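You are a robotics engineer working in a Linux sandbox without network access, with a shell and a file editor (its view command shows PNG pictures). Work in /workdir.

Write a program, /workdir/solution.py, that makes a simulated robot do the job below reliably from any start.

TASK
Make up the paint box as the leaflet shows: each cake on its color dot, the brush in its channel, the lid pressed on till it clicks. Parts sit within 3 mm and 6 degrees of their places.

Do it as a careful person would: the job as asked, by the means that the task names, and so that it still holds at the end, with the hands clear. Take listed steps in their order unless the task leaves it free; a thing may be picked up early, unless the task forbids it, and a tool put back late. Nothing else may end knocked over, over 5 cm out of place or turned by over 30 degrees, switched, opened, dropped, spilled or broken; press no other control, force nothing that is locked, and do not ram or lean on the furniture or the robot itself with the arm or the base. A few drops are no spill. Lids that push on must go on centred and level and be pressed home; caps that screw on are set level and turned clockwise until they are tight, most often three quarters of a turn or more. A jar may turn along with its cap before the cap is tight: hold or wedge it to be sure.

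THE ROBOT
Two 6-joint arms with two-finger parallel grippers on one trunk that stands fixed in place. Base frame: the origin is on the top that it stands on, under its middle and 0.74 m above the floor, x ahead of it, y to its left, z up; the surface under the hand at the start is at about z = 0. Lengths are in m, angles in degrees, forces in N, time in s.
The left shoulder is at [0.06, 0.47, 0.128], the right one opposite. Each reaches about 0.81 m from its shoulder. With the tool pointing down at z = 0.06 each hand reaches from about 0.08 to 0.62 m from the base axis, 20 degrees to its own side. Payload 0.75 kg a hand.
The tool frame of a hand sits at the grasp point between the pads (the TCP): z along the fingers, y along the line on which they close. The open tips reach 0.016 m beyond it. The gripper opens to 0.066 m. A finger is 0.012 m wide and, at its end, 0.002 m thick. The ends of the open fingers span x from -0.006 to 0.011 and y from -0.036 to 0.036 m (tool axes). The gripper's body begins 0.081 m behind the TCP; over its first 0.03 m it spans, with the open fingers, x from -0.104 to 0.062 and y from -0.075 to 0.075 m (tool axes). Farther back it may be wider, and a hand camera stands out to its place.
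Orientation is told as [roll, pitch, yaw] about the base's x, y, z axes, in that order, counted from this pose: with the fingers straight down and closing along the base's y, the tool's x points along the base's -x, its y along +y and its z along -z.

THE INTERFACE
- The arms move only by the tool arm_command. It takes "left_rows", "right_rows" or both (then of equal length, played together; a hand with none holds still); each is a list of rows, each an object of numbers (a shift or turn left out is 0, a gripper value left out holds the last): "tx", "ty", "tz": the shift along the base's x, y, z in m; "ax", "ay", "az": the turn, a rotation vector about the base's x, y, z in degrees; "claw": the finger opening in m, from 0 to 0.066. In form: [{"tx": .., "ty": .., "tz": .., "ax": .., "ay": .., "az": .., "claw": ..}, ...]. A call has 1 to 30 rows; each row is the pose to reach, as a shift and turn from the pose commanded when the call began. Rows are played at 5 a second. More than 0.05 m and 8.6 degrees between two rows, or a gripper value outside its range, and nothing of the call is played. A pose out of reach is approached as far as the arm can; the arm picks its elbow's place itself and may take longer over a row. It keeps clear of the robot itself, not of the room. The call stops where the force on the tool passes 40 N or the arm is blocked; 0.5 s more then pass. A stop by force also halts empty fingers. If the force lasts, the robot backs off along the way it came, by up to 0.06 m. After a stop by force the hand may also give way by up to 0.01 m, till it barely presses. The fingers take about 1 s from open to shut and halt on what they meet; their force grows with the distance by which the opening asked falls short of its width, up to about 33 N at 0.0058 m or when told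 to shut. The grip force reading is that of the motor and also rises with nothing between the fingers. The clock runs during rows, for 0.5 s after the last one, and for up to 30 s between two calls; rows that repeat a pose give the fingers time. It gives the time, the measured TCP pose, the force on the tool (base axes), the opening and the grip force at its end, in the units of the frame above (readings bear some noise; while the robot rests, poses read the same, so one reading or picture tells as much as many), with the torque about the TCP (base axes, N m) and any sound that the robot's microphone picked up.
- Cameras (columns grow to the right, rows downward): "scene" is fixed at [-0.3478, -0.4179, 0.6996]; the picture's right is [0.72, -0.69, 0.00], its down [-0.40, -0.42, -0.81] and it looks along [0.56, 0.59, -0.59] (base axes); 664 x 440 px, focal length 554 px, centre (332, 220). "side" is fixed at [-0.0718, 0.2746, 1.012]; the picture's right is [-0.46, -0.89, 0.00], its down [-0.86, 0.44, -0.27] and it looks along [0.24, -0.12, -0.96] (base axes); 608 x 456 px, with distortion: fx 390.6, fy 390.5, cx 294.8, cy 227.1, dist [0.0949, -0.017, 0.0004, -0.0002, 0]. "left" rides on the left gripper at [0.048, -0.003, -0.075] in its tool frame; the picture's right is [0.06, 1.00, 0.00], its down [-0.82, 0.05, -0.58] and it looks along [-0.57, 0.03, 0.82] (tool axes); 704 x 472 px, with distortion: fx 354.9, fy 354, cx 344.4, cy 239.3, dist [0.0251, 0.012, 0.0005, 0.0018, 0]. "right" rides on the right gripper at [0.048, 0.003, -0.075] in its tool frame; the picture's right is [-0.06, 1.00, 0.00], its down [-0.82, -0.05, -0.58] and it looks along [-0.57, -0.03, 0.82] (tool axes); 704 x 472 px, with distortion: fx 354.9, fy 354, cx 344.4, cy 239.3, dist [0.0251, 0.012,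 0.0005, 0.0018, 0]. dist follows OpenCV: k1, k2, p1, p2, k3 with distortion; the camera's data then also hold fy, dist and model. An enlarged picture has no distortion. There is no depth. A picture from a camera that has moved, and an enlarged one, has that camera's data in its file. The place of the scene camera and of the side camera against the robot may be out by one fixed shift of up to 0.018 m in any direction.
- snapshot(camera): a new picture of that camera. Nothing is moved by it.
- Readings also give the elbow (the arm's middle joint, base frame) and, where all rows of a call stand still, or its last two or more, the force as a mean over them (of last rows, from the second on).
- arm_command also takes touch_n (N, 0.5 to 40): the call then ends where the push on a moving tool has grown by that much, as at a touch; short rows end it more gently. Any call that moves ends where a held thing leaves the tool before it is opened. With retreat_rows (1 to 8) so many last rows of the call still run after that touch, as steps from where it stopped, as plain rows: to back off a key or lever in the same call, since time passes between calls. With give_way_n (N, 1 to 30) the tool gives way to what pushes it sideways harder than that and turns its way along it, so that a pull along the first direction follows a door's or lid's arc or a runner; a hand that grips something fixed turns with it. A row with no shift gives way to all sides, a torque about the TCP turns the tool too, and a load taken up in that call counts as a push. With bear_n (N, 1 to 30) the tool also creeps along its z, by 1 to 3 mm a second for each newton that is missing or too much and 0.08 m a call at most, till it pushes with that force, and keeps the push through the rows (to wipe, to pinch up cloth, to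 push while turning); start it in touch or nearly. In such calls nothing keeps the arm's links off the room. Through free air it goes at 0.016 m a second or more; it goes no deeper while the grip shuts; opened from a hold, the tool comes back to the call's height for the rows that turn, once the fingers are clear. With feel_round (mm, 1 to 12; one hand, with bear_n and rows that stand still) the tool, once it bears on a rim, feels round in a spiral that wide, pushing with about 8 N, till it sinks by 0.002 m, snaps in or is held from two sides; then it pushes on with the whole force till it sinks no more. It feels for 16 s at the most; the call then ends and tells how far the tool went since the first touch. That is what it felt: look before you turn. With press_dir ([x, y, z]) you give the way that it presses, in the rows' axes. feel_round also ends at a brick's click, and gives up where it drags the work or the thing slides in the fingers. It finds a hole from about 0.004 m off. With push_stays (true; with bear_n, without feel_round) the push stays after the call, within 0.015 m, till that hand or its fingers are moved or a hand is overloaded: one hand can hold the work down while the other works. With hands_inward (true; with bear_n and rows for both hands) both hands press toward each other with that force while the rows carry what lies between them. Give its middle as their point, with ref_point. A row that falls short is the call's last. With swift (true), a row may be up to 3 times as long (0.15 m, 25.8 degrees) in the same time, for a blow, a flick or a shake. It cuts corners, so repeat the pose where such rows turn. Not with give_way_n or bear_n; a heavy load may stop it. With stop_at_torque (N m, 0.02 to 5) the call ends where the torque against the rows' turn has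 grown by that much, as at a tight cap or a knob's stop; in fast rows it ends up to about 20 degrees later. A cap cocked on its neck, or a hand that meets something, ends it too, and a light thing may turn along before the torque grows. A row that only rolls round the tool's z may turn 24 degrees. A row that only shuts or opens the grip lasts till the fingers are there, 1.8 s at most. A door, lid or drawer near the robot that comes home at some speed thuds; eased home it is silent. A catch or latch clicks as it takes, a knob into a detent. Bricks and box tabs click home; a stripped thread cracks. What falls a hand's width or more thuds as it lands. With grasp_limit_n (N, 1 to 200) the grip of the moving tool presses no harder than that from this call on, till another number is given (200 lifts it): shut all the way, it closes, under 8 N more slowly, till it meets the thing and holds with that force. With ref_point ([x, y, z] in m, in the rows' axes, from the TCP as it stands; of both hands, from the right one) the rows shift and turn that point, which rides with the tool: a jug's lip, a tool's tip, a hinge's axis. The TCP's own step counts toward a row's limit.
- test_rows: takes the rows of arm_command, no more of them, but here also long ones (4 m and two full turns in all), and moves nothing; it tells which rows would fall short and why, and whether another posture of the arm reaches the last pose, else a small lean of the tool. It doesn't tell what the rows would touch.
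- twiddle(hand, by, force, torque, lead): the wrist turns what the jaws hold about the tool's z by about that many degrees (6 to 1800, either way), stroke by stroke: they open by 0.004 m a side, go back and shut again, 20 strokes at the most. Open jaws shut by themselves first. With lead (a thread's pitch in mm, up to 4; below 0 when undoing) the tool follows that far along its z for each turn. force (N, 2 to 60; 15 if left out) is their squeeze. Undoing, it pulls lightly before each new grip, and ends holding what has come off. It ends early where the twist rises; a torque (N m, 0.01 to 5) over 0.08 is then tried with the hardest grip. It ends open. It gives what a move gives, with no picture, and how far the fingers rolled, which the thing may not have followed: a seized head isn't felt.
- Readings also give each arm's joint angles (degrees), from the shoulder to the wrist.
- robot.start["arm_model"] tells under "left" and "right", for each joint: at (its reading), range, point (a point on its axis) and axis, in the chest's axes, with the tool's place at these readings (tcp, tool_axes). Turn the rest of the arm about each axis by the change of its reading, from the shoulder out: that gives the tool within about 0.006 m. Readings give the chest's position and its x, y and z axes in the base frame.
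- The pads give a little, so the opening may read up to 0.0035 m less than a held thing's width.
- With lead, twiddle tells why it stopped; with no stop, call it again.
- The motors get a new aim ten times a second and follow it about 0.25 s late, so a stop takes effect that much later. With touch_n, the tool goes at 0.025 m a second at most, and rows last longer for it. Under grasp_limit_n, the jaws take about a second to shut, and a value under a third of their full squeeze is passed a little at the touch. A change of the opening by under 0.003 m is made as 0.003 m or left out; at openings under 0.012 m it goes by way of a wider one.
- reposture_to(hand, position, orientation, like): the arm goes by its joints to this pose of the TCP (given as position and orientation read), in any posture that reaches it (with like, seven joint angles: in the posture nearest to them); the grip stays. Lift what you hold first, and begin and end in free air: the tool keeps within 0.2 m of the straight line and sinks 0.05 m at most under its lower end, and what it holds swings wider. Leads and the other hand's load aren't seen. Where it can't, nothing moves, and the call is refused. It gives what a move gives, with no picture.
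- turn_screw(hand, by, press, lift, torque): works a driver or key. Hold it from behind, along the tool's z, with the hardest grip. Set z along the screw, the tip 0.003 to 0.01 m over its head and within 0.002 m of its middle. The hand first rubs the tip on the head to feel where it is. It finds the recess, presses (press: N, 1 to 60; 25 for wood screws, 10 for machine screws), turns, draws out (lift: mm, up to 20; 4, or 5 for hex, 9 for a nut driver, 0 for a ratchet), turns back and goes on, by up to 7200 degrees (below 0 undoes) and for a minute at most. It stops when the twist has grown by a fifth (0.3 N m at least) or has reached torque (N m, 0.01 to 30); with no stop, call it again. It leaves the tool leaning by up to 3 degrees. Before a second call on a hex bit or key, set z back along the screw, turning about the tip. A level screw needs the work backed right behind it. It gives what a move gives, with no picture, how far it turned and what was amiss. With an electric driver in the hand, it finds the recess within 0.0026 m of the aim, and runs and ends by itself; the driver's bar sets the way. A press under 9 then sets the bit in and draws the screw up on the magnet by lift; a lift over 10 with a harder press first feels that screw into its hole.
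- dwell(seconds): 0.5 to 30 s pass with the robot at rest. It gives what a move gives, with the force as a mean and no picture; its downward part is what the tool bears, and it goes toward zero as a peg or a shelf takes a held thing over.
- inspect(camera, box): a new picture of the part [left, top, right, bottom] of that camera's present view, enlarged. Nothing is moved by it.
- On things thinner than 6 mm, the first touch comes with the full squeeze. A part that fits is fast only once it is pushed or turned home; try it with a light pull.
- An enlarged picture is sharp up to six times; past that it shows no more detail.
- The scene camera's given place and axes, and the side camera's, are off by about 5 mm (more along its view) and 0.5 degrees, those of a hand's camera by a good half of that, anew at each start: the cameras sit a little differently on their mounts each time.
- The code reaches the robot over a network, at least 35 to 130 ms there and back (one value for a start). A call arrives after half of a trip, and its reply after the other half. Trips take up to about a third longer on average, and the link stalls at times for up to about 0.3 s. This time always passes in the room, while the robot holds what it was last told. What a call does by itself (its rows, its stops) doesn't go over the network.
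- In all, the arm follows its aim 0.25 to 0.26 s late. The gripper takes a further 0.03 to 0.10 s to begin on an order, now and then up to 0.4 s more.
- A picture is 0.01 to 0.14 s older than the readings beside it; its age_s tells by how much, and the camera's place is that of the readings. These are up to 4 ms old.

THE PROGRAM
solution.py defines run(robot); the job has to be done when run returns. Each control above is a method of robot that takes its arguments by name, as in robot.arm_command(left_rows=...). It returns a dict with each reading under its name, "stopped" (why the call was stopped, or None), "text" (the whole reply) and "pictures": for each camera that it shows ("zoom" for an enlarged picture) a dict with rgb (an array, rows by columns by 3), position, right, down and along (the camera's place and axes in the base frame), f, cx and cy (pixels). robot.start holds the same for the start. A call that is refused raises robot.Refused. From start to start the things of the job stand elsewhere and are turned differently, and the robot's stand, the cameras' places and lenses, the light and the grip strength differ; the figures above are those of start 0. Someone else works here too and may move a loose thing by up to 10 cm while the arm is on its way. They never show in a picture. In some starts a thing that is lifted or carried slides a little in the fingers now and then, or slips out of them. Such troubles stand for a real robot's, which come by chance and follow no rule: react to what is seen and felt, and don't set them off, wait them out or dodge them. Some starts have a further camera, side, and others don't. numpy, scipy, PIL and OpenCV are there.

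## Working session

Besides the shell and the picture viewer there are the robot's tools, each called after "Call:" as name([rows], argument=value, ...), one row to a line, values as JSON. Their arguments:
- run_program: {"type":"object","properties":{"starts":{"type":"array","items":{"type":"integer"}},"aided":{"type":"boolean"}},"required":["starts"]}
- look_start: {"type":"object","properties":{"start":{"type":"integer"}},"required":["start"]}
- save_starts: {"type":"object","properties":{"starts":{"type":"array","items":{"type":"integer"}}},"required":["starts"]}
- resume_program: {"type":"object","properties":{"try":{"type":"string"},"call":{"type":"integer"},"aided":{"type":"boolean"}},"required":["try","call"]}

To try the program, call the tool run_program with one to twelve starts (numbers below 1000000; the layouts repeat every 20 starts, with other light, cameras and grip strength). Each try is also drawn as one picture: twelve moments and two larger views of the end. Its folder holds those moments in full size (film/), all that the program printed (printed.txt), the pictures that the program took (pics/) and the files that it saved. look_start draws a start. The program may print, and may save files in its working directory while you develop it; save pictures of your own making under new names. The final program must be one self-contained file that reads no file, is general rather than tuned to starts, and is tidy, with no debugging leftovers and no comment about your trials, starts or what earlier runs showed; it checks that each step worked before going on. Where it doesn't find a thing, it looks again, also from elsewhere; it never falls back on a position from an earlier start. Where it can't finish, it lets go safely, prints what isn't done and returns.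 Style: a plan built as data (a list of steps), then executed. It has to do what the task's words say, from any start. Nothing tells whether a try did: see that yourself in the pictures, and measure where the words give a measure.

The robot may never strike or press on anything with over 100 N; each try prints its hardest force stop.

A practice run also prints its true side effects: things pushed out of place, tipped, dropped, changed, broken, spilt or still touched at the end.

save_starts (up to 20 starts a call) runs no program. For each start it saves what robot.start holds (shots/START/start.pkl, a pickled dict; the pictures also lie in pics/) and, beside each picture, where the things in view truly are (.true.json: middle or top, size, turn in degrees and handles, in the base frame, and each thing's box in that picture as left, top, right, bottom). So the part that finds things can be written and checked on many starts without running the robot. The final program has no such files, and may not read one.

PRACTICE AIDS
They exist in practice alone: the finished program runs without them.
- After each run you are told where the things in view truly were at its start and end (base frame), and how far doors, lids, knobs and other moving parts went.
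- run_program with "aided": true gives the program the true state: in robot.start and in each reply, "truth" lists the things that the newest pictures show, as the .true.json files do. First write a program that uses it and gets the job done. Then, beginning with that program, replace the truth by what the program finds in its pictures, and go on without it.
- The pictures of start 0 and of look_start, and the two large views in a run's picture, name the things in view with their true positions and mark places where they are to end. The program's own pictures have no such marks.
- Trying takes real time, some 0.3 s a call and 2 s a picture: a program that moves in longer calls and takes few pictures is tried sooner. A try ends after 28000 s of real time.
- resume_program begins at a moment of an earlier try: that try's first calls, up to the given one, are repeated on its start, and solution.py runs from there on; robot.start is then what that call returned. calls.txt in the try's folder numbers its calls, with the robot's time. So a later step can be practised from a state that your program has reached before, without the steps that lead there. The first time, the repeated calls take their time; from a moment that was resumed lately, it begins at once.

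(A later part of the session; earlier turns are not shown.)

```bash
cd /workdir && cat src/e_cakes.py src/ee_long.py src/f_room.py
```

```text
# ------------------------------------------------------------------ finding cakes

# A cake's frame has x along its length, y across it and z through its thickness.
BEVEL = 1.0
GROUND = toned(np.array([205.0, 190.0, 160.0]))
COMPASS = np.array([turn(Z * a)[0, :2] for a in range(0, 360, 12)])
ATTITUDES = np.array([turn(Z * yaw) @ turn(Y * pitch) @ turn(X * roll)
                      for yaw in range(0, 360, 9) for pitch in (0, 14, 28, 42, 90)
                      for roll in range(-75, 91, 15) if yaw < 180 or pitch % 90])


class Blob:
    """A patch of a picture that has a cake's colour, size and shape."""

    def __init__(self, view, contour, colour):
        self.view, self.hull = view, cv2.convexHull(contour)[:, 0].astype(float)
        hull = self.hull
        self.place = view.on_plane(hull.mean(0), BOARD + 4)[0]
        self.extent = (hull @ COMPASS.T).max(0) + 0.5
        self.weight = min(view.scale(self.place) / 4, 1)
        self.doubt = 0.1 if colour == "white" else 0.6   # the price of leaving out shaded faces
        self.sharpness = np.percentile(view.sharpness[contour[:, 0, 1], contour[:, 0, 0]], (5, 20)).mean()


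def likeness(view, colour):
    """A picture in which this colour is high, and the levels at which to cut it."""
    hue, saturation, value = np.moveaxis(view.hsv, 2, 0)
    if colour == "white":
        return view.rgb[..., 2] * (saturation < 0.22), np.arange(110, 254, 4)
    if colour == "black":
        return (1 - value) * (saturation * value < 0.075), np.arange(0.6, 0.92, 0.02)
    first, last = np.add(TINTS[colour][:2], (-4, 9 if colour == "pink" else 2))
    lowest = {"pink": 0.1, "yellow": 0.45, "orange": 0.5}.get(colour, 0.35)
    return saturation * ((hue - first) % 360 < last - first), np.arange(lowest, min(lowest + 0.4, 0.85), 0.03)


def find_blobs(view, colour):
    """The patches that could be this cake, wholly in view, those with the sharpest outline first."""
    picture, levels = likeness(view, colour)
    blocked = cv2.dilate(view.fingers, np.ones((5, 5), np.uint8))
    blocked[[0, -1]], blocked[:, [0, -1]] = 1, 1
    size = int(view.scale(view.on_plane(view.size / 2, BOARD)[0]) * (2.5 if colour == "black" else 1)) * 2 + 3
    brush = cv2.getStructuringElement(cv2.MORPH_ELLIPSE, (size, size))
    found = []
    for level in levels:
        mask = (picture > level).astype(np.uint8)
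        mask &= cv2.dilate(cv2.morphologyEx(mask, cv2.MORPH_OPEN, brush), np.ones((size // 5 * 2 + 1,) * 2))
        for contour in cv2.findContours(mask, cv2.RETR_LIST, cv2.CHAIN_APPROX_NONE)[0]:
            area = -cv2.contourArea(contour, True)
            if area < 120 or blocked[contour[:, 0, 1], contour[:, 0, 0]].any():
                continue
            blob = Blob(view, contour, colour)
            ray = unit(blob.place - view.eye[:3, 3])
            flat = (view.on_plane(blob.hull, blob.place[2]) - view.eye[:3, 3])
            flat *= norm(blob.place - view.eye[:3, 3]) / (flat @ ray)[:, None]
            flat = (flat @ np.linalg.svd(ray[None])[2][1:].T).astype(np.float32)
            width, length = sorted(cv2.minAreaRect(flat)[1])
            if area > 0.88 * cv2.contourArea(blob.hull.astype(np.float32)) and 10 < width < 33 and 19 < length < 43 \
                    and 230 < cv2.contourArea(flat) < 930:
                found.append(blob)
    best = []
    for blob in sorted(found, key=lambda b: -b.sharpness):
        if all(norm(blob.place - other.place) > 12 for other in best):
            best.append(blob)
    return [blob for blob in best if shade_fits(blob, colour)]


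def shade_fits(blob, colour):
    """Whether a patch has this tint and, as tells orange from brown, the brightness against the ground."""
    middle = blob.hull.mean(0)
    inside = blob.view.sample(np.vstack([middle + (blob.hull - middle) * k for k in (0.2, 0.5, 0.7)]))
    around = blob.view.sample(middle + (blob.hull - middle) * 1.7)
    ratio = np.percentile(inside.max(1), 75) / np.percentile(around.max(1), 70)
    low, high = {"orange": (0.88, 9), "brown": (0.25, 0.88), "white": (0.97, 9), "black": (0, 0.45)}.get(colour, (0, 9))
    tint = cv2.cvtColor(np.median(inside, 0)[None, None] / 255, cv2.COLOR_RGB2HSV)[0, 0]
    return low < ratio < high and tinted(tint, colour)


def cake_edges(view, pose, colour, tint, others=()):
    """The edges of a cake that a view shows; `tint` is its colour in that view, if it lies on bare ground."""
    eye, outline = carry(inv(pose), view.eye[:3, 3]), ANY
    if tint is not None:
        to_ground = GROUND - toned(tint)
        outline = {"white": DARKER, "black": BRIGHTER}.get(colour, unit(to_ground - to_ground.mean()))
    rows = []
    for axis in range(3):
        way, first, second = np.roll(np.eye(3), -axis, 0)
        for a, b in itertools.product((first, -first), (second, -second)):
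            middle, span = (a + b) * (CAKE_HALF - BEVEL), way * (CAKE_HALF - 2)
            sight = unit(eye - middle)
            facing = sorted([a @ sight, b @ sight])
            count = int(CAKE_HALF[axis] * math.sqrt(1 - (way @ sight) ** 2))
            if facing[0] < 0 < facing[1]:
                out = np.cross(way, sight)
                out = unit(out * np.sign(out @ (a + b)))
                shaded = colour == "white" and (a if a @ sight > 0 else b) @ pose[2, :3] < 0.5
                contrast = ANY if shaded else outline
            elif facing[0] > 0.08:
                out, contrast = unit(a + b + (b - a) * 0.4 * ((a - b) @ pose[2, :3])), ANY
            else:
                continue
            middle = middle + out * BEVEL
            if count:
                rows.append(Edges.line(middle - span, middle + span, out, contrast, count))
    edges = Edges(rows, ratios=True)
    points = carry(pose, edges.points)
    keep = view.shows(points, 3 + view.f / 250)
    for other, half in others:
        keep &= ~hidden(points, view.eye[:3, 3], other, half)
    return edges.only(keep)


def tint_at(view, pose):
    return np.median(view.sample(view.project(carry(pose, SIGNS * (5, 3, 1)))), 0)


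def depth_below(pose):
    """How far a cake reaches under its middle."""
    return np.abs(pose[..., 2, :3]) @ (CAKE_HALF - BEVEL) + BEVEL


def tilt_of(pose):
    return math.degrees(math.acos(min(abs(pose[2, 2]), 1.0)))


def outline_misfit(blob, places, attitudes):
    """How far a patch reaches beyond cakes so posed, in mm, toward each point of the compass."""
    view, corners = blob.view, SIGNS * (CAKE_HALF - BEVEL)
    points = places[:, None] + corners @ np.swapaxes(attitudes, 1, 2)
    beyond = (blob.extent - view.project(points) @ COMPASS.T) / view.scale(blob.place) - BEVEL
    up = attitudes[:, 2] * (np.abs(attitudes[:, 2]) == np.abs(attitudes[:, 2]).max(1, keepdims=True))
    whole, top = beyond.min(1), np.where((up @ corners.T > 0)[..., None], beyond, np.inf).min(1)
    return np.where((whole < 0) & (np.abs(top) + blob.doubt < -whole), top - blob.doubt, whole)


def cake_guesses(blobs, floors):
    """Resting poses that roughly give these outlines: the best level ones and the best tilted ones."""
    blob = blobs[-1]
    level = np.abs(ATTITUDES[:, 2]).max(1) > 0.999
    groups = [(floor, ATTITUDES[level] if floor == floors[-1] else ATTITUDES) for floor in floors]
    attitudes = np.vstack([group for _, group in groups])
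    heights = np.concatenate([floor + depth_below(group) for floor, group in groups])
    pixels = np.tile(blob.hull.mean(0), (len(attitudes), 1))
    for _ in range(3):
        places = blob.view.on_plane(pixels, heights[:, None])
        pixels += outline_misfit(blob, places, attitudes) @ COMPASS * 2 / len(COMPASS) * blob.view.scale(blob.place)
    costs = sum(np.log1p(np.abs(outline_misfit(each, places, attitudes)) / 0.7).mean(1) * each.weight
                for each in blobs)
    guesses = {True: [], False: []}
    for k in np.argsort(costs)[:400]:
        is_level = bool(np.abs(attitudes[k, 2]).max() > 0.999)
        pose = frame(places[k], attitudes[k])
        if len(guesses[is_level]) < (3 if is_level else 5) and not any(alike(pose, g, 4, 17) for g in guesses[is_level]):
            guesses[is_level].append(pose)
    return guesses


def alike(pose, other, shift, spin):
    """Whether two poses of a cake are the same to within a shift and a turn."""
    return norm(pose[:3, 3] - other[:3, 3]) < shift and \
        np.abs(np.diag(pose[:3, :3].T @ other[:3, :3])).min() > math.cos(math.radians(spin))


def fit_cake(blobs, colour, floors=(0.0, BOARD)):
    """The resting pose of a cake seen in some patches, and how well the pictures agree (0 to 1)."""
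    views = [blob.view for blob in blobs]
    tints = {blob.view: tint_at(blob.view, frame(blob.place)) for blob in blobs}

    def edges(view, pose):
        return cake_edges(view, pose, colour, tints[view])

    fits = []
    for level, guesses in cake_guesses(blobs, floors).items():
        for guess in guesses:
            spin = np.where(np.abs(guess[2, :3]) > 0.9, 6, 0.3) if level else [6, 6, 6]
            pose, share = track(views, edges, guess, np.r_[2, 2, 2, spin], (2.0, 1.5, 0.8, 0.5), 4)
            astray = [np.minimum(np.abs(outline_misfit(blob, pose[None, :3, 3], pose[None, :3, :3])), 1.5).mean()
                      for blob in blobs]
            foot = np.abs(pose[2, 3] - depth_below(pose) - floors[:-1]).min()
            afloat = 0 if level else max(foot - 2, 0) + max(10 - tilt_of(pose), 0) / 2
            fits.append((share - 0.25 * np.average(astray, weights=[blob.weight for blob in blobs])
                         - 0.02 * afloat + 0.06 * level, pose))
    score, pose = max(fits, key=lambda fit: fit[0])
    return pose, score


def held_cake(view, colour, expected):
    """A cake's pose in the tip frame.  Between the pads it can only slide and roll."""
    tint = tint_at(view, view.tip @ expected)
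    across = np.abs(expected[1, :3]) > 0.9
    spread = np.r_[np.where(across, 0.3, 0.6), 0.1, 0.1, 0.1]

    def fit(x, z, roll):
        guess = view.tip @ moved(expected, (x, 0, z), Y * roll)
        pose, share = track([view], lambda v, p: cake_edges(v, p, colour, tint), guess, spread,
                            (2.0, 1.2, 0.7, 0.4), 4)
        grip = inv(view.tip) @ pose
        return share - 0.01 * norm(gap(grip, expected) / (1, 1, 1, 2, 2, 2)), grip

    share, grip = fit(0, 0, 0)
    if share < 0.75:
        share, grip = max([(share, grip), *itertools.starmap(fit, itertools.product(
            (-6, -3, 0, 3, 6), (0, 4), range(-30, 31, 10)))], key=lambda found: found[0])
    return grip, share


# ------------------------------------------------------------------ the brush and the lid

# The brush's frame lies in its middle, with y toward the end of the handle.
HANDLE = np.array([[-53.0, 4.5], [48.0, 4.5], [88.0, 2.4], [91.0, 1.0]])        # y and radius
BRUSH_HALF = np.array([4.5, 91.0, 4.5])
FROM_RED = (-0.82, 0.41, 0.41)
# The lid's frame lies in the middle of its top, with the label toward -x and -y.
LID_HALF = np.array([29.0, 136.5, 8.5])
LID_LINES = np.array([26.9, 134.5])
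LABEL, LABEL_HALF = np.array([-18.3, -70.0, 0.0]), np.array([6.35, 55.0])
FROM_PURPLE = (-0.3, 0.9, -0.4)


def brush_edges(view, pose):
    sight = unit(carry(inv(pose), view.eye[:3, 3]) * (1, 0, 1))
    across = np.cross(Y, sight)
    rows = [Edges.line(Y * (first + 2) + out * thick, Y * last + out * thin, out, FROM_RED, int((last - first) / 3))
            for (first, thick), (last, thin) in zip(HANDLE[:2], HANDLE[1:3]) for out in (across, -across)]
    for y, radius, out in ((HANDLE[0, 0], 3.6, -Y), (HANDLE[-1, 0], 0.0, Y)):
        middle = Y * y + sight * radius
        rows.append(Edges.line(middle - across * 1.2, middle + across * 1.2, out, FROM_RED, 8))
    edges = Edges(rows, ratios=True)
    return edges.only(view.shows(carry(pose, edges.points), 4))


def lid_edges(view, pose):
    rows = []
    for middle, half, sign, counts in ((np.zeros(3), LID_LINES + 1, 1, (12, 45)), (np.zeros(3), LID_LINES - 1, -1, (12, 45)),
                                       (LABEL, LABEL_HALF, 1, (8, 16))):
        for (axis, way, across), side in itertools.product(((0, X, Y), (1, Y, X)), (-1, 1)):
            centre, span = middle + across * side * half[1 - axis], way * (half[axis] - 2)
            rows.append(Edges.line(centre - span, centre + span, across * side * sign, FROM_PURPLE, counts[axis]))
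    edges = Edges(rows, ratios=True)
    return edges.only(view.shows(carry(pose, edges.points), 4))


def spot_brush(view):
    """The brush's pose in a view that shows the whole of it, and the share of its edges that agree."""
    fits = [(None, 0.0)]
    for height in (22.0, 13.0):
        marks = [(tinted(view.hsv, "red") & (view.hsv[..., 2] > 0.15), along(Y * -72, Y * 72, 72))]
        middle, votes = locate(view, height, marks, range(-88, 92, 4))
        for yaw in (0, 180) if votes > 0.75 else ():
            guess = middle @ frame(rotation=turn(Z * yaw)) @ frame(Y * -HANDLE[[0, -1], 0].mean())
            pose, share = track([view], brush_edges, guess, [4, 4, 4, 0.5, 0.01, 3], (6, 4, 2, 1, 0.6), 6)
            fits.append((pose, share * view.shows(carry(pose, HANDLE[[0, -1], :1] * Y)).all()))
    return max(fits, key=lambda fit: fit[1])


def spot_lid(view):
    """The lid's pose in a view that shows most of it, and the share of its edges that agree."""
    red, green, blue = np.moveaxis(toned(view.rgb), 2, 0)
    corners = np.c_[SIGNS[[0, 2, 6, 4], :2] * LID_LINES, np.zeros(4)]
    lines = [along(a, b, int(norm(b - a) / 6) + 8) for a, b in zip(corners, np.roll(corners, 1, 0))]
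    label = [along(LABEL + (x, -55, 0), LABEL + (x, 55, 0), 18) for x in (-1, 5)]
    guess, votes = locate(view, BOARD + 2 * LID_HALF[2],
                          [((np.minimum(red, blue) - green > 6) & (view.fingers == 0), np.vstack(lines + label))])
    if votes < 0.4:
        return None, 0.0
    return track([view], lid_edges, guess, [4, 4, 4, 2, 2, 3], (6, 4, 2, 1, 0.6), 4)


# ------------------------------------------------------------------ keeping clear

BOARD_HALF = np.array([110.0, 300.0, BOARD / 2])


def hand_points(opening):
    """Points on the hand's outside, in the tip frame."""
    fingers = [(x, side * (opening / 2 + y), -up)
               for up in (0, 4, 8, 13, 20, 28, 38, 50, 62, 75) for side in (-1, 1)
               for x in (-5 - 0.33 * up, 0, 5 + 0.2 * up) for y in (0.09 * up, 1.5 + 0.45 * up)]
    body = itertools.product((-107, -50, 0, 59), (-75, 0, 75), (-97, -127))
    camera = itertools.product((30, 62), (-22, 22), (-84,))
    wrist = itertools.product((-45, 45), (-45, 45), (-170, -220))
    return np.array([*fingers, *body, *camera, *wrist], float)


def clearance(tips, opening, boxes, load=None):
    """The least room that the hand has at some poses; its upper parts are given a wider berth."""
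    points = hand_points(opening)
    points = points if load is None else np.vstack([points, load])
    berth = np.tile(0.06 * np.clip(-points[:, 2], 0, 100), len(tips))
    points = np.vstack([carry(tip, points) for tip in tips])
    return min((box_distance(points, *box) - berth).min() for box in boxes)


def backed(pose, distance):
    """A tip pose drawn back along the fingers."""
    return pose @ frame((0, 0, -distance))


def lean_of(tip):
    return angle(-tip[:3, 2], Z)


def gate(arm, pose, height, room):
    """A pose above this one, drawn away from the leaflet, the trunk and the shoulder by up to `room`."""
    place = np.array([np.clip(pose[0, 3], 130 + room, 460 - room), pose[1, 3], height])
    outward = (place - arm.pivots[0]) * (1, 1, 0)
    return frame(place + unit(outward) * (np.clip(norm(outward), 190 + room, 640 - room) - norm(outward)), pose[:3, :3])


def travel(arm, goal, boxes, load=None, **options):
    """Go to a pose by the first of several routes that keeps clear of the room and of the robot."""
    start, routes = arm.tip, []
    wanted = min(9, *(clearance([pose], arm.opening, boxes, load) - 2 for pose in (start, goal)))
    for rise, room in ((0, 0), (25, 0), (40, 70), (70, 100), (110, 120), (160, 130)):
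        gates = [gate(arm, pose, max(start[2, 3], goal[2, 3]) + rise, room) for pose in (start, goal)]
        stops = [pose for pose in gates if rise and arm.posture(pose) is not None] + [goal]
        path = arm.route(stops, 20)
        spare = clearance([arm.tip_at(joints) for joints in path], arm.opening, boxes, load) - wanted
        if spare > -4 and arm.permits(path):
            routes.append((spare, stops))
            if spare >= 0:
                break
    if not routes:
        raise Trouble(f"the {arm.name} hand has no clear way to {goal[:3, 3].round()}")
    arm.go(*max(routes, key=lambda route: route[0])[1], **options)


def best_pose(arm, choices, opening, boxes, depths=(0,), load=None, room=3.0):
    """The cheapest of some (cost, tip pose) that the arm can take, with lack of room as a cost too."""
    best = (math.inf, None)
    for cost, pose in sorted(choices, key=lambda choice: choice[0]):
        if cost >= best[0]:
            break
        tips = [backed(pose, depth) for depth in depths]
        width = opening(pose) if callable(opening) else opening
        cost += max(room - clearance(tips, width, boxes, load), 0) ** 2
        if cost < best[0] and arm.allows(*tips[::-1]):
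            best = cost, pose
    return best[1]


def cake_grasps(cake):
    """Ways to take a cake, with their costs.  Best is by its ends, square to its top."""
    for axis, sign in itertools.product(range(3), (-1, 1)):
        closing = cake[:3, axis] * sign
        slope = math.degrees(math.asin(np.clip(closing[2], -1, 1)))
        if abs(slope) > 50:
            continue
        level = unit(closing * (1, 1, 0))
        for skew, roll in itertools.product((0, -8, 8, -16, 16, -24, 24), range(-45, 46, 5)):
            tip = hand_pose(cake[:3, 3], heading(level) - 90, np.cross(level, Z) * (slope + skew))
            tip = tip @ frame(rotation=turn(Y * roll))
            up = cake[:3, np.abs(cake[2, :3] * (np.arange(3) != axis)).argmax()]
            up = up * np.sign(up[2])
            rise = np.abs(up @ cake[:3, :3]) @ CAKE_HALF - 7 + 4 * abs(up @ tip[:3, 0])
            tip[:3, 3] += up * rise
            askew = angle(-tip[:3, 2], cake[:3, 2] * np.sign(cake[2, 2]))
            if axis == 0 and askew < 18:
                cost = (askew / 8) ** 2 / 2
            elif tilt_of(cake) < 58:
                cost = 4.0 + (askew / 40) ** 2
            else:
                cost = 4.0 + (askew / 40) ** 2 + 30 * (abs(closing @ cake[:3, 2]) > 0.9)
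            yield cost + (skew / 9) ** 2 + (lean_of(tip) / 28) ** 2, tip


def layings(spot, grip):
    """Ways to lay a held cake on a spot, with their costs.  Let go at a tilt, it falls flat."""
    for flip, yaw, roll in itertools.product((0, 180), (0, 180), range(-60, 61, 5)):
        flat = spot @ frame(rotation=turn(Z * yaw) @ turn(X * flip)) @ inv(grip)
        tip = moved(flat, spin=flat[:3, 1] * roll)
        cake = tip @ grip
        tip[:3, 3] += spot[:3, 3] + Z * (depth_below(cake) - CAKE_HALF[2]) - cake[:3, 3]
        if lean_of(tip) < 52:
            yield (roll / 22) ** 2 + (lean_of(tip) / 30) ** 2 + 0.1 * tip[0, 0], tip
```

```bash
cd /workdir && cat src/g_job.py; cat dev.py x2.py build.py lib.py
```

```text
# ------------------------------------------------------------------ the job

CARRY = 52.0            # height of the fingertips while a cake is carried


class Bench:
    """The two arms, and what is known of the things before them."""

    def __init__(self, robot):
        self.arms = [Arm(robot, "left"), Arm(robot, "right")]
        self.active = None
        self.case = self.board = self.lid = self.brush = None
        self.sightings = {}         # colour: the patch in which that loose cake was last seen
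        self.cakes = {}             # colour: its pose
        self.misread = []           # colours and places that turned out not to be cakes
        self.filled = set()

    # -- the room

    def boxes(self, without=()):
        """Everything that the hand has to keep clear of."""
        board = self.board
        boxes = {
            "table": (frame((0, 0, -500)), np.array([2000, 2000, 500.0])),
            "board": (board, BOARD_HALF),
            "leaflet": (board @ frame((130, 0, -BOARD / 2), turn(Y * 26.5)) @ frame((200, 0, 0)),
                        np.array([200, 900, 400.0])),
            "clutter": (board @ frame((0, -640, 0)), np.array([300, 260, 52.0])),
            "case": (self.case, np.r_[WALL_HALF + 1, RIM]),
            "lid": (board @ frame((66, 0, 13)) if self.lid is None else self.lid, LID_HALF),
            "brush": (board @ frame((-95, 0, 17.5)) if self.brush is None else self.brush, BRUSH_HALF),
            **{arm.name: (frame(arm.pivots[0] * (1, 1, 0)), np.array([90, 90, 50.0])) for arm in self.arms},
            **{colour: (pose, CAKE_HALF) for colour, pose in self.cakes.items()},
            **{colour: (self.case @ well(colour), CAKE_HALF) for colour in self.filled},
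        }
        return [box for name, box in boxes.items() if name not in without]

    def floors_at(self, place):
        """The heights at which a cake may rest near a place, the highest last."""
        if box_distance(place[None], self.case, np.r_[CASE_HALF, 99])[0] < 15:
            return np.array([0, FLOOR, RIM, FLOOR + 2 * CAKE_HALF[2]]) + BOARD
        if box_distance(place[None], *self.boxes()[5])[0] < 15:
            return np.array([0, BOARD, BOARD + 2 * LID_HALF[2]])
        return np.array([0, BOARD])

    def park(self, arm):
        goal = hand_pose((230, arm.side * 370, 200))
        if self.board is None:
            arm.go(goal)
        else:
            travel(arm, goal, self.boxes(), claw=WIDE)

    def use(self, arm):
        """Give this arm the bench to itself."""
        if self.active is not arm:
            self.park(self.other(arm))
            self.active = arm
        return arm

    def other(self, arm):
        return self.arms[arm is self.arms[0]]

    def nearest(self, place):
        return min(self.arms, key=lambda arm: norm((place - arm.pivots[0])[:2]))

    # -- calibration

    def calibrate(self, arm):
        side = self.use(arm).side
        for x, y in ((250, 130), (210, 60), (290, 180), (170, 150)):
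            arm.go(hand_pose((x, side * y, 190)), hold=2)
            views = [arm.look()]
            if dots := find_dots(views[0]):
                break
        else:
            raise Trouble("the case wasn't found")
        case = case_from_dots(views[0], dots)
        target = np.array([case[0, 3] + 7, side * np.clip(side * case[1, 3] + 40, 50, 120), 12])
        for distance, yaw, lean, shift in (
                (70, 0, (0, 0, 0), 0), (80, 80, (0, 0, 0), -20), (130, 0, (0, 14, 0), 10),
                (110, -45, (0, -14, 0), 10), (120, -90, (-20, 0, 0), 0), (110, -90, (12, 0, 0), 40),
                (50, -90, (0, 0, 0), 40)):
            goal = viewing(target + Y * side * shift, distance, side * yaw, np.multiply(lean, (side, 1, 1)))
            if arm.posture(goal) is not None:
                arm.go(goal, hold=2)
                views.append(arm.look())
        fingers = fit_fingers(arm, views)
        case, error = fit_arm(arm, views, case)
        say(arm.name, "calibrated", fingers, error)
        if fingers < 0.5 or error > 1.5:
            raise Trouble(f"the {arm.name} arm's pictures of the case don't agree")
        if self.case is None:
            self.case, self.board = case, case @ frame((25, 0, -BOARD / 2))
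        arm.base = self.case @ inv(case) @ arm.base

    def find_case(self, view, others=()):
        """Bring the case's pose up to date from a close view; it slides easily."""
        best = (None, 0.0)
        for x, y in sorted(itertools.product((0, -5, 5, -10, 10), repeat=2), key=norm):
            fit = track([view], lambda v, p: case_edges(v, p, self.filled, others), moved(self.case, (x, y, 0)),
                        [2, 2, 0.3, 0.1, 0.1, 0.8], (3, 2, 1, 0.6))
            best = max(best, fit, key=lambda each: each[1])
            if best[1] > 0.72:
                break
        say("  case", gap(best[0], self.case), best[1])
        if best[1] < 0.55:
            raise Trouble("the case isn't where it was")
        self.case = frame(best[0][:3, 3], turn(Z * heading(best[0][:3, 0])))
        self.case[2, 3] = np.clip(self.case[2, 3], BOARD - 1, BOARD + 1)

    # -- looking for cakes

    def scan(self, view):
        """Note the loose cakes that a view shows."""
        for colour in set(COLOURS) - self.filled:
            fits = []
            for blob in find_blobs(view, colour):
                x, y, _ = carry(inv(self.board), blob.place)
                if -280 < x < 215 and abs(y) < 560 and not any(
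                        colour == other and norm(blob.place - place) < 15 for other, place in self.misread):
                    pose, score = fit_cake([blob], colour, self.floors_at(blob.place))
                    on_case = box_distance(blob.place[None], self.case, np.r_[CASE_HALF, 99])[0] < 0
                    blob.merit = score + min(blob.sharpness, 15) / 60 - 0.3 * (on_case and colour == "white") \
                        - max(abs(y) - 380, 0) / 400
                    fits.append((blob.merit, blob, pose))
            if fits:
                merit, blob, pose = max(fits, key=lambda fit: fit[0])
                if merit > (self.sightings[colour].merit if colour in self.sightings else 0.6):
                    self.sightings[colour], self.cakes[colour] = blob, pose

    def stations(self, arm):
        """Poses from which an arm's camera sees its half of the bench."""
        middle = self.board[1, 3]
        poses = [hand_pose((x, middle + arm.side * y, 215), arm.side * yaw, Y * lean) for x, y, yaw, lean in (
            (350, 250, 0, 0), (270, 250, 0, 0), (230, 250, 0, 12), (230, 230, 0, 28), (215, 90, 0, 22),
            (300, 110, 0, 0), (330, 400, 0, 0), (260, 380, 0, 18))]
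        return [pose for pose in poses if arm.posture(pose) is not None]

    def survey(self, arm, count=4):
        self.use(arm)
        for pose in self.stations(arm)[:count]:
            travel(arm, pose, self.boxes(), hold=2, claw=WIDE)
            self.scan(arm.look())

    def search(self, colour, near):
        """Look round till the cake shows, beginning near a place."""
        self.forget(colour)
        first = self.nearest(near)
        for arm in (first, self.other(first)):
            poses = [viewing(near * (1, 1, 0) - X * back, 200, 0, Y * lean) for back, lean in ((0, 0), (0, 20))]
            for pose in [*(poses if arm is first else []), *self.stations(arm)]:
                if arm.allows(pose) and clearance([pose], WIDE, self.boxes()) > 5:
                    travel(self.use(arm), pose, self.boxes(), hold=2, claw=WIDE)
                    self.scan(arm.look())
                    if colour in self.cakes:
                        return
        self.misread.clear()
        raise Trouble(f"the {colour} cake wasn't found")

    def forget(self, colour):
        self.sightings.pop(colour, None)
        self.cakes.pop(colour, None)

    def see_cake(self, arm, colour, earlier):
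        """Fit the cake to a fresh close picture, together with earlier patches that still hold."""
        place = self.cakes[colour][:3, 3]
        blobs = [blob for blob in find_blobs(arm.look(place, 42), colour) if norm((blob.place - place)[:2]) < 40]
        if not blobs:
            return None
        blob = min(blobs, key=lambda blob: norm(blob.place - place))
        floors = self.floors_at(blob.place)
        pose, score = fit_cake([*earlier, blob], colour, floors)
        if earlier and score < 0.65:
            pose, score = max((pose, score), fit_cake([blob], colour, floors), key=lambda fit: fit[1])
        say("  see", colour, pose[:3, 3], "tilt", tilt_of(pose), "score", score)
        if score < 0.5:
            return None
        self.cakes[colour] = pose
        return blob

    # -- handling cakes

    def pick_cake(self, arm, colour):
        """Look closely at a cake, take it and lift it.  Returns its pose in the tip frame."""
        place = self.cakes[colour][:3, 3]
        others = self.boxes([colour])
        choices = [((yaw / 180) ** 2 + (norm(lean) / 15) ** 2, viewing(place, 75, yaw, lean))
                   for yaw in range(-150, 181, 30) for lean in ((0, 0, 0), Y * -15, Y * -25, Y * 15, X * 15, X * -15)]
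        lookout = best_pose(arm, choices, WIDE, others, room=10)
        if lookout is None:
            raise Trouble(f"the {colour} cake is out of reach")
        travel(arm, lookout, self.boxes(), hold=2, claw=WIDE)
        blob = self.see_cake(arm, colour, [self.sightings[colour]] if colour in self.sightings else [])
        for attempt in range(3):
            if blob is None:
                self.misread.append((colour, place))
                self.search(colour, place)
                raise Trouble(f"the {colour} cake wasn't at its place any more")
            cake = self.cakes[colour]
            grasp = self.choose_grasp(arm, colour)
            travel(arm, backed(grasp, 38), self.boxes(), hold=2)
            blob = self.see_cake(arm, colour, [blob])
            if blob is not None and alike(cake, self.cakes[colour], 4, 8):
                break
        else:
            raise Trouble(f"the pictures of the {colour} cake don't agree")
        fresh = self.cakes[colour]
        fresh = fresh @ frame(rotation=np.diag(np.sign(np.diag(cake[:3, :3].T @ fresh[:3, :3]))))
        grasp = fresh @ inv(cake) @ grasp
        axis = np.abs(grasp[:3, 1] @ fresh[:3, :3]).argmax()
        width = 2 * CAKE_HALF[axis]
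        arm.go(moved(grasp, Z * 15), claw=width + 11)
        arm.settle(grasp, 1.8)
        arm.lower(grasp)
        arm.settle(grasp, 1.5, tries=2)
        say("  grasp off", gap(grasp, arm.tip), "lean", lean_of(grasp), "axis", axis)
        grip = inv(arm.tip) @ fresh
        grip = moved(grip, -Y * grip[1, 3], spin_onto(grip[:3, axis], Y * np.sign(grip[1, axis])))
        held = arm.grip(0, grasp_limit_n=SQUEEZE)
        say("  held", held)
        self.sightings.pop(colour, None)
        if not width - 4 < held < width + 2.5:
            arm.grip(width + 11)
            arm.go(backed(grasp, 45))
            raise Trouble(f"the fingers closed to {held:.0f} mm on the {colour} cake")
        arm.go(backed(grasp, 12), moved(backed(grasp, 25), Z * max(CARRY - 20 - grasp[2, 3], 10)))
        return self.check_grip(arm, colour, grip, arm.look(carry(arm.tip, grip[:3, 3]), 26))

    def choose_grasp(self, arm, colour):
        cake, present = self.cakes[colour], arm.tip
        choices = [(cost + (norm(gap(pose, present)[3:]) / 400) ** 2, pose) for cost, pose in cake_grasps(cake)]
        width = {0: 2 * CAKE_HALF[0] + 11, 1: 2 * CAKE_HALF[1] + 11, 2: 2 * CAKE_HALF[2] + 11}
        grasp = best_pose(arm, choices, lambda pose: width[np.abs(pose[:3, 1] @ cake[:3, :3]).argmax()],
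                          self.boxes([colour]), (0, 15, 38), room=2.5)
        if grasp is None:
            raise Trouble(f"the {colour} cake can't be reached")
        return grasp

    def check_grip(self, arm, colour, grip, view):
        found, share = held_cake(view, colour, grip)
        say("  grip", found[:3, 3], gap(found, grip), share)
        if arm.opening < 9 or share < 0.4:
            raise Trouble(f"the {colour} cake isn't seen between the fingers")
        return found

    def seat_pose(self, arm, colour, grip):
        """The tip pose that has the held cake seated in its well; None if this grip won't do."""
        seat = self.case @ well(colour)
        tips = [seat @ frame(rotation=np.diag(flip)) @ inv(grip)
                for flip in ((1, 1, 1), (-1, -1, 1), (1, -1, -1), (-1, 1, -1))]
        tip = max(tips, key=lambda tip: -2 * tip[2, 2] + arm.side * tip[1, 0])
        lowest = carry(inv(self.case) @ tip, [(-5, 0, 0), (5, 0, 0)])[:, 2].min()
        if abs(grip[1, 0]) > 0.9 and lean_of(tip) < 20 and RIM - 1.5 < lowest < RIM + 5 and arm.reaches(seat):
            return tip
        return None

    def set_down(self, arm, colour, grip):
        """Lay the held cake flat on a free part of the board, if it can be within reach of its well's arm."""
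        taker = self.nearest((self.case @ well(colour))[:3, 3])
        things = self.boxes([colour, "table", "board"])
        outline = np.array([*itertools.product((-23, 0, 23), (-10, 10), (0,))])
        spots = []
        for x, y, yaw in itertools.product(range(-90, 91, 4), range(-280, 281, 20), (0, 90)):
            spot = self.board @ frame((x, y, BOARD / 2 + CAKE_HALF[2]), turn(Z * yaw))
            if arm.reaches(spot) and norm((spot[:3, 3] - arm.pivots[0])[:2]) > 260:
                room = min(box_distance(carry(spot, outline), *box).min() for box in things)
                by_ends = abs(grip[1, 0]) > 0.9 and abs(grip[2, 2]) > 0.9
                if room > (3 if by_ends else 20):
                    spots.append((9 / room + 2 * (not taker.reaches(spot)) + norm(gap(spot, arm.tip)[:2]) / 900, spot))
        chosen, choices = [], []
        for cost, spot in sorted(spots, key=lambda each: each[0]):
            if len(chosen) < 4 and all(norm(gap(spot, other)[:2]) > 40 for other in chosen):
                chosen.append(spot)
                choices += [(cost + extra, tip) for extra, tip in layings(spot, grip)]
        boxes = self.boxes([colour])
        tip = best_pose(arm, choices, arm.opening + 11, boxes, (0, 20, 38), room=2)
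        if tip is None:
            raise Trouble(f"there is no way to put the {colour} cake down")
        say("  set down", (tip @ grip)[:3, 3], "lean", lean_of(tip), "tilt", tilt_of(tip @ grip))
        travel(arm, moved(tip, Z * 36), boxes, carry(grip, SIGNS * CAKE_HALF))
        arm.go(moved(tip, Z * 22), hold=2)
        self.check_grip(arm, colour, grip, arm.look(carry(arm.tip, grip[:3, 3]), 26))
        arm.lower(moved(tip, Z * -0.5))
        self.cakes[colour] = arm.tip @ grip
        arm.grip(arm.opening + 11)
        arm.go(backed(tip, 15), backed(tip, 40))

    def seat_cake(self, arm, colour, grip):
        """Dip one corner of the held cake into its well, slide it home against the walls and let go.

        Returns the grip if the cake is still held.
        """
        seat = well(colour)
        toward = np.array([1 if gap(self.board @ frame((-25, 0, 0)) @ seat, self.case @ seat)[0] > 2 else -1, arm.side])
        low = np.r_[toward, -1] * CAKE_HALF
        tilt = turn(Y * toward[0] * TILT[1]) @ turn(X * -toward[1] * TILT[0])

        def dipped(inset, height):
            """The tip pose with the cake's low corner so far inside the well's corner and over the rim."""
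            corner = np.r_[seat[:2, 3] + toward * (WELL_HALF - inset), RIM + height]
            return self.case @ frame(corner, tilt) @ frame(-low) @ inv(self.case @ seat) @ level

        def state():
            corner = carry(inv(self.case) @ arm.tip, point)
            return np.r_[WELL_HALF - toward * (corner[:2] - seat[:2, 3]), corner[2] - RIM]

        level = self.seat_pose(arm, colour, grip)
        travel(arm, dipped(INSET, 30), self.boxes([colour]), carry(grip, SIGNS * CAKE_HALF))
        for _ in range(3):
            arm.go(dipped(INSET, 15), hold=2)
            view = arm.look(carry(self.case, seat[:3, 3] - X * 7), 48)
            grip = self.check_grip(arm, colour, grip, view)
            self.find_case(view, [(view.tip @ grip, CAKE_HALF)])
            level = self.seat_pose(arm, colour, grip)
            if level is None:
                return grip
            point = carry(inv(level) @ self.case @ seat, low)
            say("  hover", toward, state())
            arm.settle(dipped(INSET, 0), 1.5, point, 2)
            arm.inch(dipped(INSET, 4), point)
            arm.settle(dipped(INSET, 0), 0.9, point)
            say("  near", state())
            arm.inch(dipped(INSET, -6), point, touching=True, rows=3)
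            say("  dipped", state(), arm.reply[arm.name + "_wrist_force"])
            for beyond in (1.0, 1.5, 2.5):
                arm.inch(dipped(-beyond, -7), point, touching=True, rows=3)
                say("  slid", state(), arm.reply[arm.name + "_wrist_force"])
                if state()[2] < -3.5 and state()[:2].max() < 0:
                    break
            if state()[2] < -2.5:
                break
            arm.go(moved(arm.tip, Z * 8))
        else:
            return grip
        self.case = moved(self.case, carry(self.case, np.r_[toward * np.maximum(-state()[:2], 0), 0]) - self.case[:3, 3])
        arm.grip(2 * CAKE_HALF[0] + 9)
        self.cakes[colour] = self.case @ seat
        above = moved(arm.tip, Z * 14)
        arm.go(above, moved(level, Z * 38), hold=2)
        view = arm.look(carry(self.case, seat[:3, 3] - X * 7), 48)
        self.find_case(view, [(self.case @ seat, CAKE_HALF + 2)])
        if self.is_seated(view, colour):
            self.filled.add(colour)
            self.forget(colour)
        return None

    def is_seated(self, view, colour):
        """Whether a view shows a cake's top just where it is with the cake on the floor of its well."""
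        seat = self.case @ well(colour)
        others = [(self.case @ well(other), CAKE_HALF) for other in self.filled - {colour}]

        def edges(_, pose):
            found = cake_edges(view, pose, colour, None, others)
            return found.only(found.points[:, 2] > 0)

        pose, share = track([view], edges, seat, [1, 1, 0.2, 0.1, 0.1, 1.5], (1.5, 0.8, 0.5), 4)
        off = gap(inv(self.case) @ pose, well(colour))
        say("  SEATED?", colour, off, share)
        return share > 0.6 and np.abs(off[:2]).max() < 1.3

    def place_cake(self, colour):
        for _ in range(5):
            if colour not in self.cakes:
                self.search(colour, self.case[:3, 3])
            arm = self.nearest((self.case @ well(colour))[:3, 3])
            if not arm.reaches(self.cakes[colour]):
                arm = self.nearest(self.cakes[colour][:3, 3])
            say(colour, arm.name, self.cakes[colour][:3, 3])
            grip = self.pick_cake(self.use(arm), colour)
            if self.seat_pose(arm, colour, grip) is not None:
                grip = self.seat_cake(arm, colour, grip)
            if grip is not None:
                self.set_down(arm, colour, grip)
            if colour in self.filled:
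                return
        raise Trouble(f"the {colour} cake won't go into its well")


SQUEEZE = 25
TILT = (12.0, 8.0)      # of a cake as it goes into its well: about its length and about its width
INSET = 2.6
import pickle,time,traceback
np.set_printoptions(precision=2,suppress=True,linewidth=200)
LOG=[]; TAG=['']; LINES=[]; SPY=[None]
def fmt(a):
    if isinstance(a,(float,np.floating)): return '%.2f'%a
    if isinstance(a,(np.ndarray,list,tuple)) and len(a) and not isinstance(a[0],str): return '['+' '.join('%.2f'%x for x in np.ravel(a))+']'
    return str(a)
def say(*a,quiet=False):
    LINES.append('%4d|%3d '%(SPY[0].n,len(LOG)-1)+' '.join(fmt(x) for x in a))
class Spy:
    def __init__(s,robot): s.r=robot; s.start=robot.start; s.Refused=robot.Refused; s.n=0; s.truth=robot.start.get('truth'); SPY[0]=s
    def __getattr__(s,name):
        def f(**kw):
            s.n+=1; r=getattr(s.r,name)(**kw)
            if 'truth' in r: s.truth=r['truth']
            if name in('arm_command','test_rows'):
                extra=[l for l in r['text'].split('\n') if not l.startswith(('time','left_','right_','chest','left joints','right joints'))]
                if extra: say('   [%s]'%name,' | '.join(extra)[:300])
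            if name=='inspect': s.pic={k:v for k,v in r['pictures']['zoom'].items() if k!='rgb'}
            return r
        return f
_look=Arm.look
def look(self,*a,**k):
    v=_look(self,*a,**k); v.n=self.robot.n
    LOG.append(dict(n=self.robot.n,h=self.name,tag=TAG[0],pic=self.robot.pic,joints=v.joints,eye=v.eye,tip=v.tip,opening=v.opening,truth=self.robot.truth,state=STATE[0]())); return v
STATE=[lambda:None]
Arm.look=look
def dump(robot,**kw):
    st={k:v for k,v in robot.start.items()}
    st['pictures']={c:{**p,'rgb':np.zeros((p['rgb'].shape[0],p['rgb'].shape[1],0),np.uint8)} for c,p in st['pictures'].items()}
    pickle.dump(dict(start=st,log=LOG,**kw),open('log.pkl','wb'))
    open('log.txt','w').write('\n'.join(LINES)+'\n')
def watch(b):
    STATE[0]=lambda:dict(case=b.case,board=b.board,lid=b.lid,brush=b.brush,cakes=dict(b.cakes),filled=set(b.filled))
def cal_of(b): return {a.name:(a.mount,a.offsets,b.case,a.base) for a in b.arms}
def run(robot):
    robot=Spy(robot); b=Bench(robot); watch(b)
    try:
        for arm in b.arms:
            b.calibrate(arm); b.survey(arm)
        say('found',sorted(b.cakes))
        for c in [COLOURS[k] for k in (0,1,2,3,10,9,8,7,6,5,4)]:
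          for k in range(2):
            try: b.place_cake(c); break
            except Trouble as t:
                say('TROUBLE',t); b.active.grip(WIDE); b.active.go(moved(b.active.tip,Z*30))
        b.park(b.active)
    except Exception: say(traceback.format_exc()); print(traceback.format_exc()[-600:])
    finally: dump(robot,cal=cal_of(b))
import glob,sys
s=''.join(open(f).read() for f in sorted(glob.glob('/workdir/src/*.py')))
for extra in sys.argv[1:]: s+='\n'+open(extra).read()
open('/workdir/solution.py','w').write(s.rstrip()+'\n')
import glob,pickle,os
for _f in sorted(glob.glob('/workdir/src/*.py')): exec(compile(open(_f).read(),_f,'exec'))
np.set_printoptions(precision=2,suppress=True,linewidth=200)
class Fake:
    def __init__(s,start): s.start=start
def mkview(arm,p,opening):
    arm.note(camera_pose(p)@inv(arm.told_mount)); tip=arm.tip
    if 'dist' in p:
        c=np.array([p['cx']-.5,p['cy']-.5]); K=np.array([[p['f'],0,c[0]],[0,p['fy'],c[1]],[0,0,1]]); K2=K.copy(); K2[1,1]=p['f']
        p=dict(p,rgb=cv2.undistort(p['rgb'],K,np.array(p['dist']),None,K2))
    return View(p,arm.joints.copy(),tip@arm.mount,tip,opening)
def bgr(v): return np.clip(v.rgb[...,::-1],0,255).astype(np.uint8).copy()
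def dotsat(im,px,col=(0,0,255),r=1.2):
    for u in np.clip(px,-3000,3000): cv2.circle(im,tuple(int(a) for a in u*16),int(r*16),col,-1,16,4)
```

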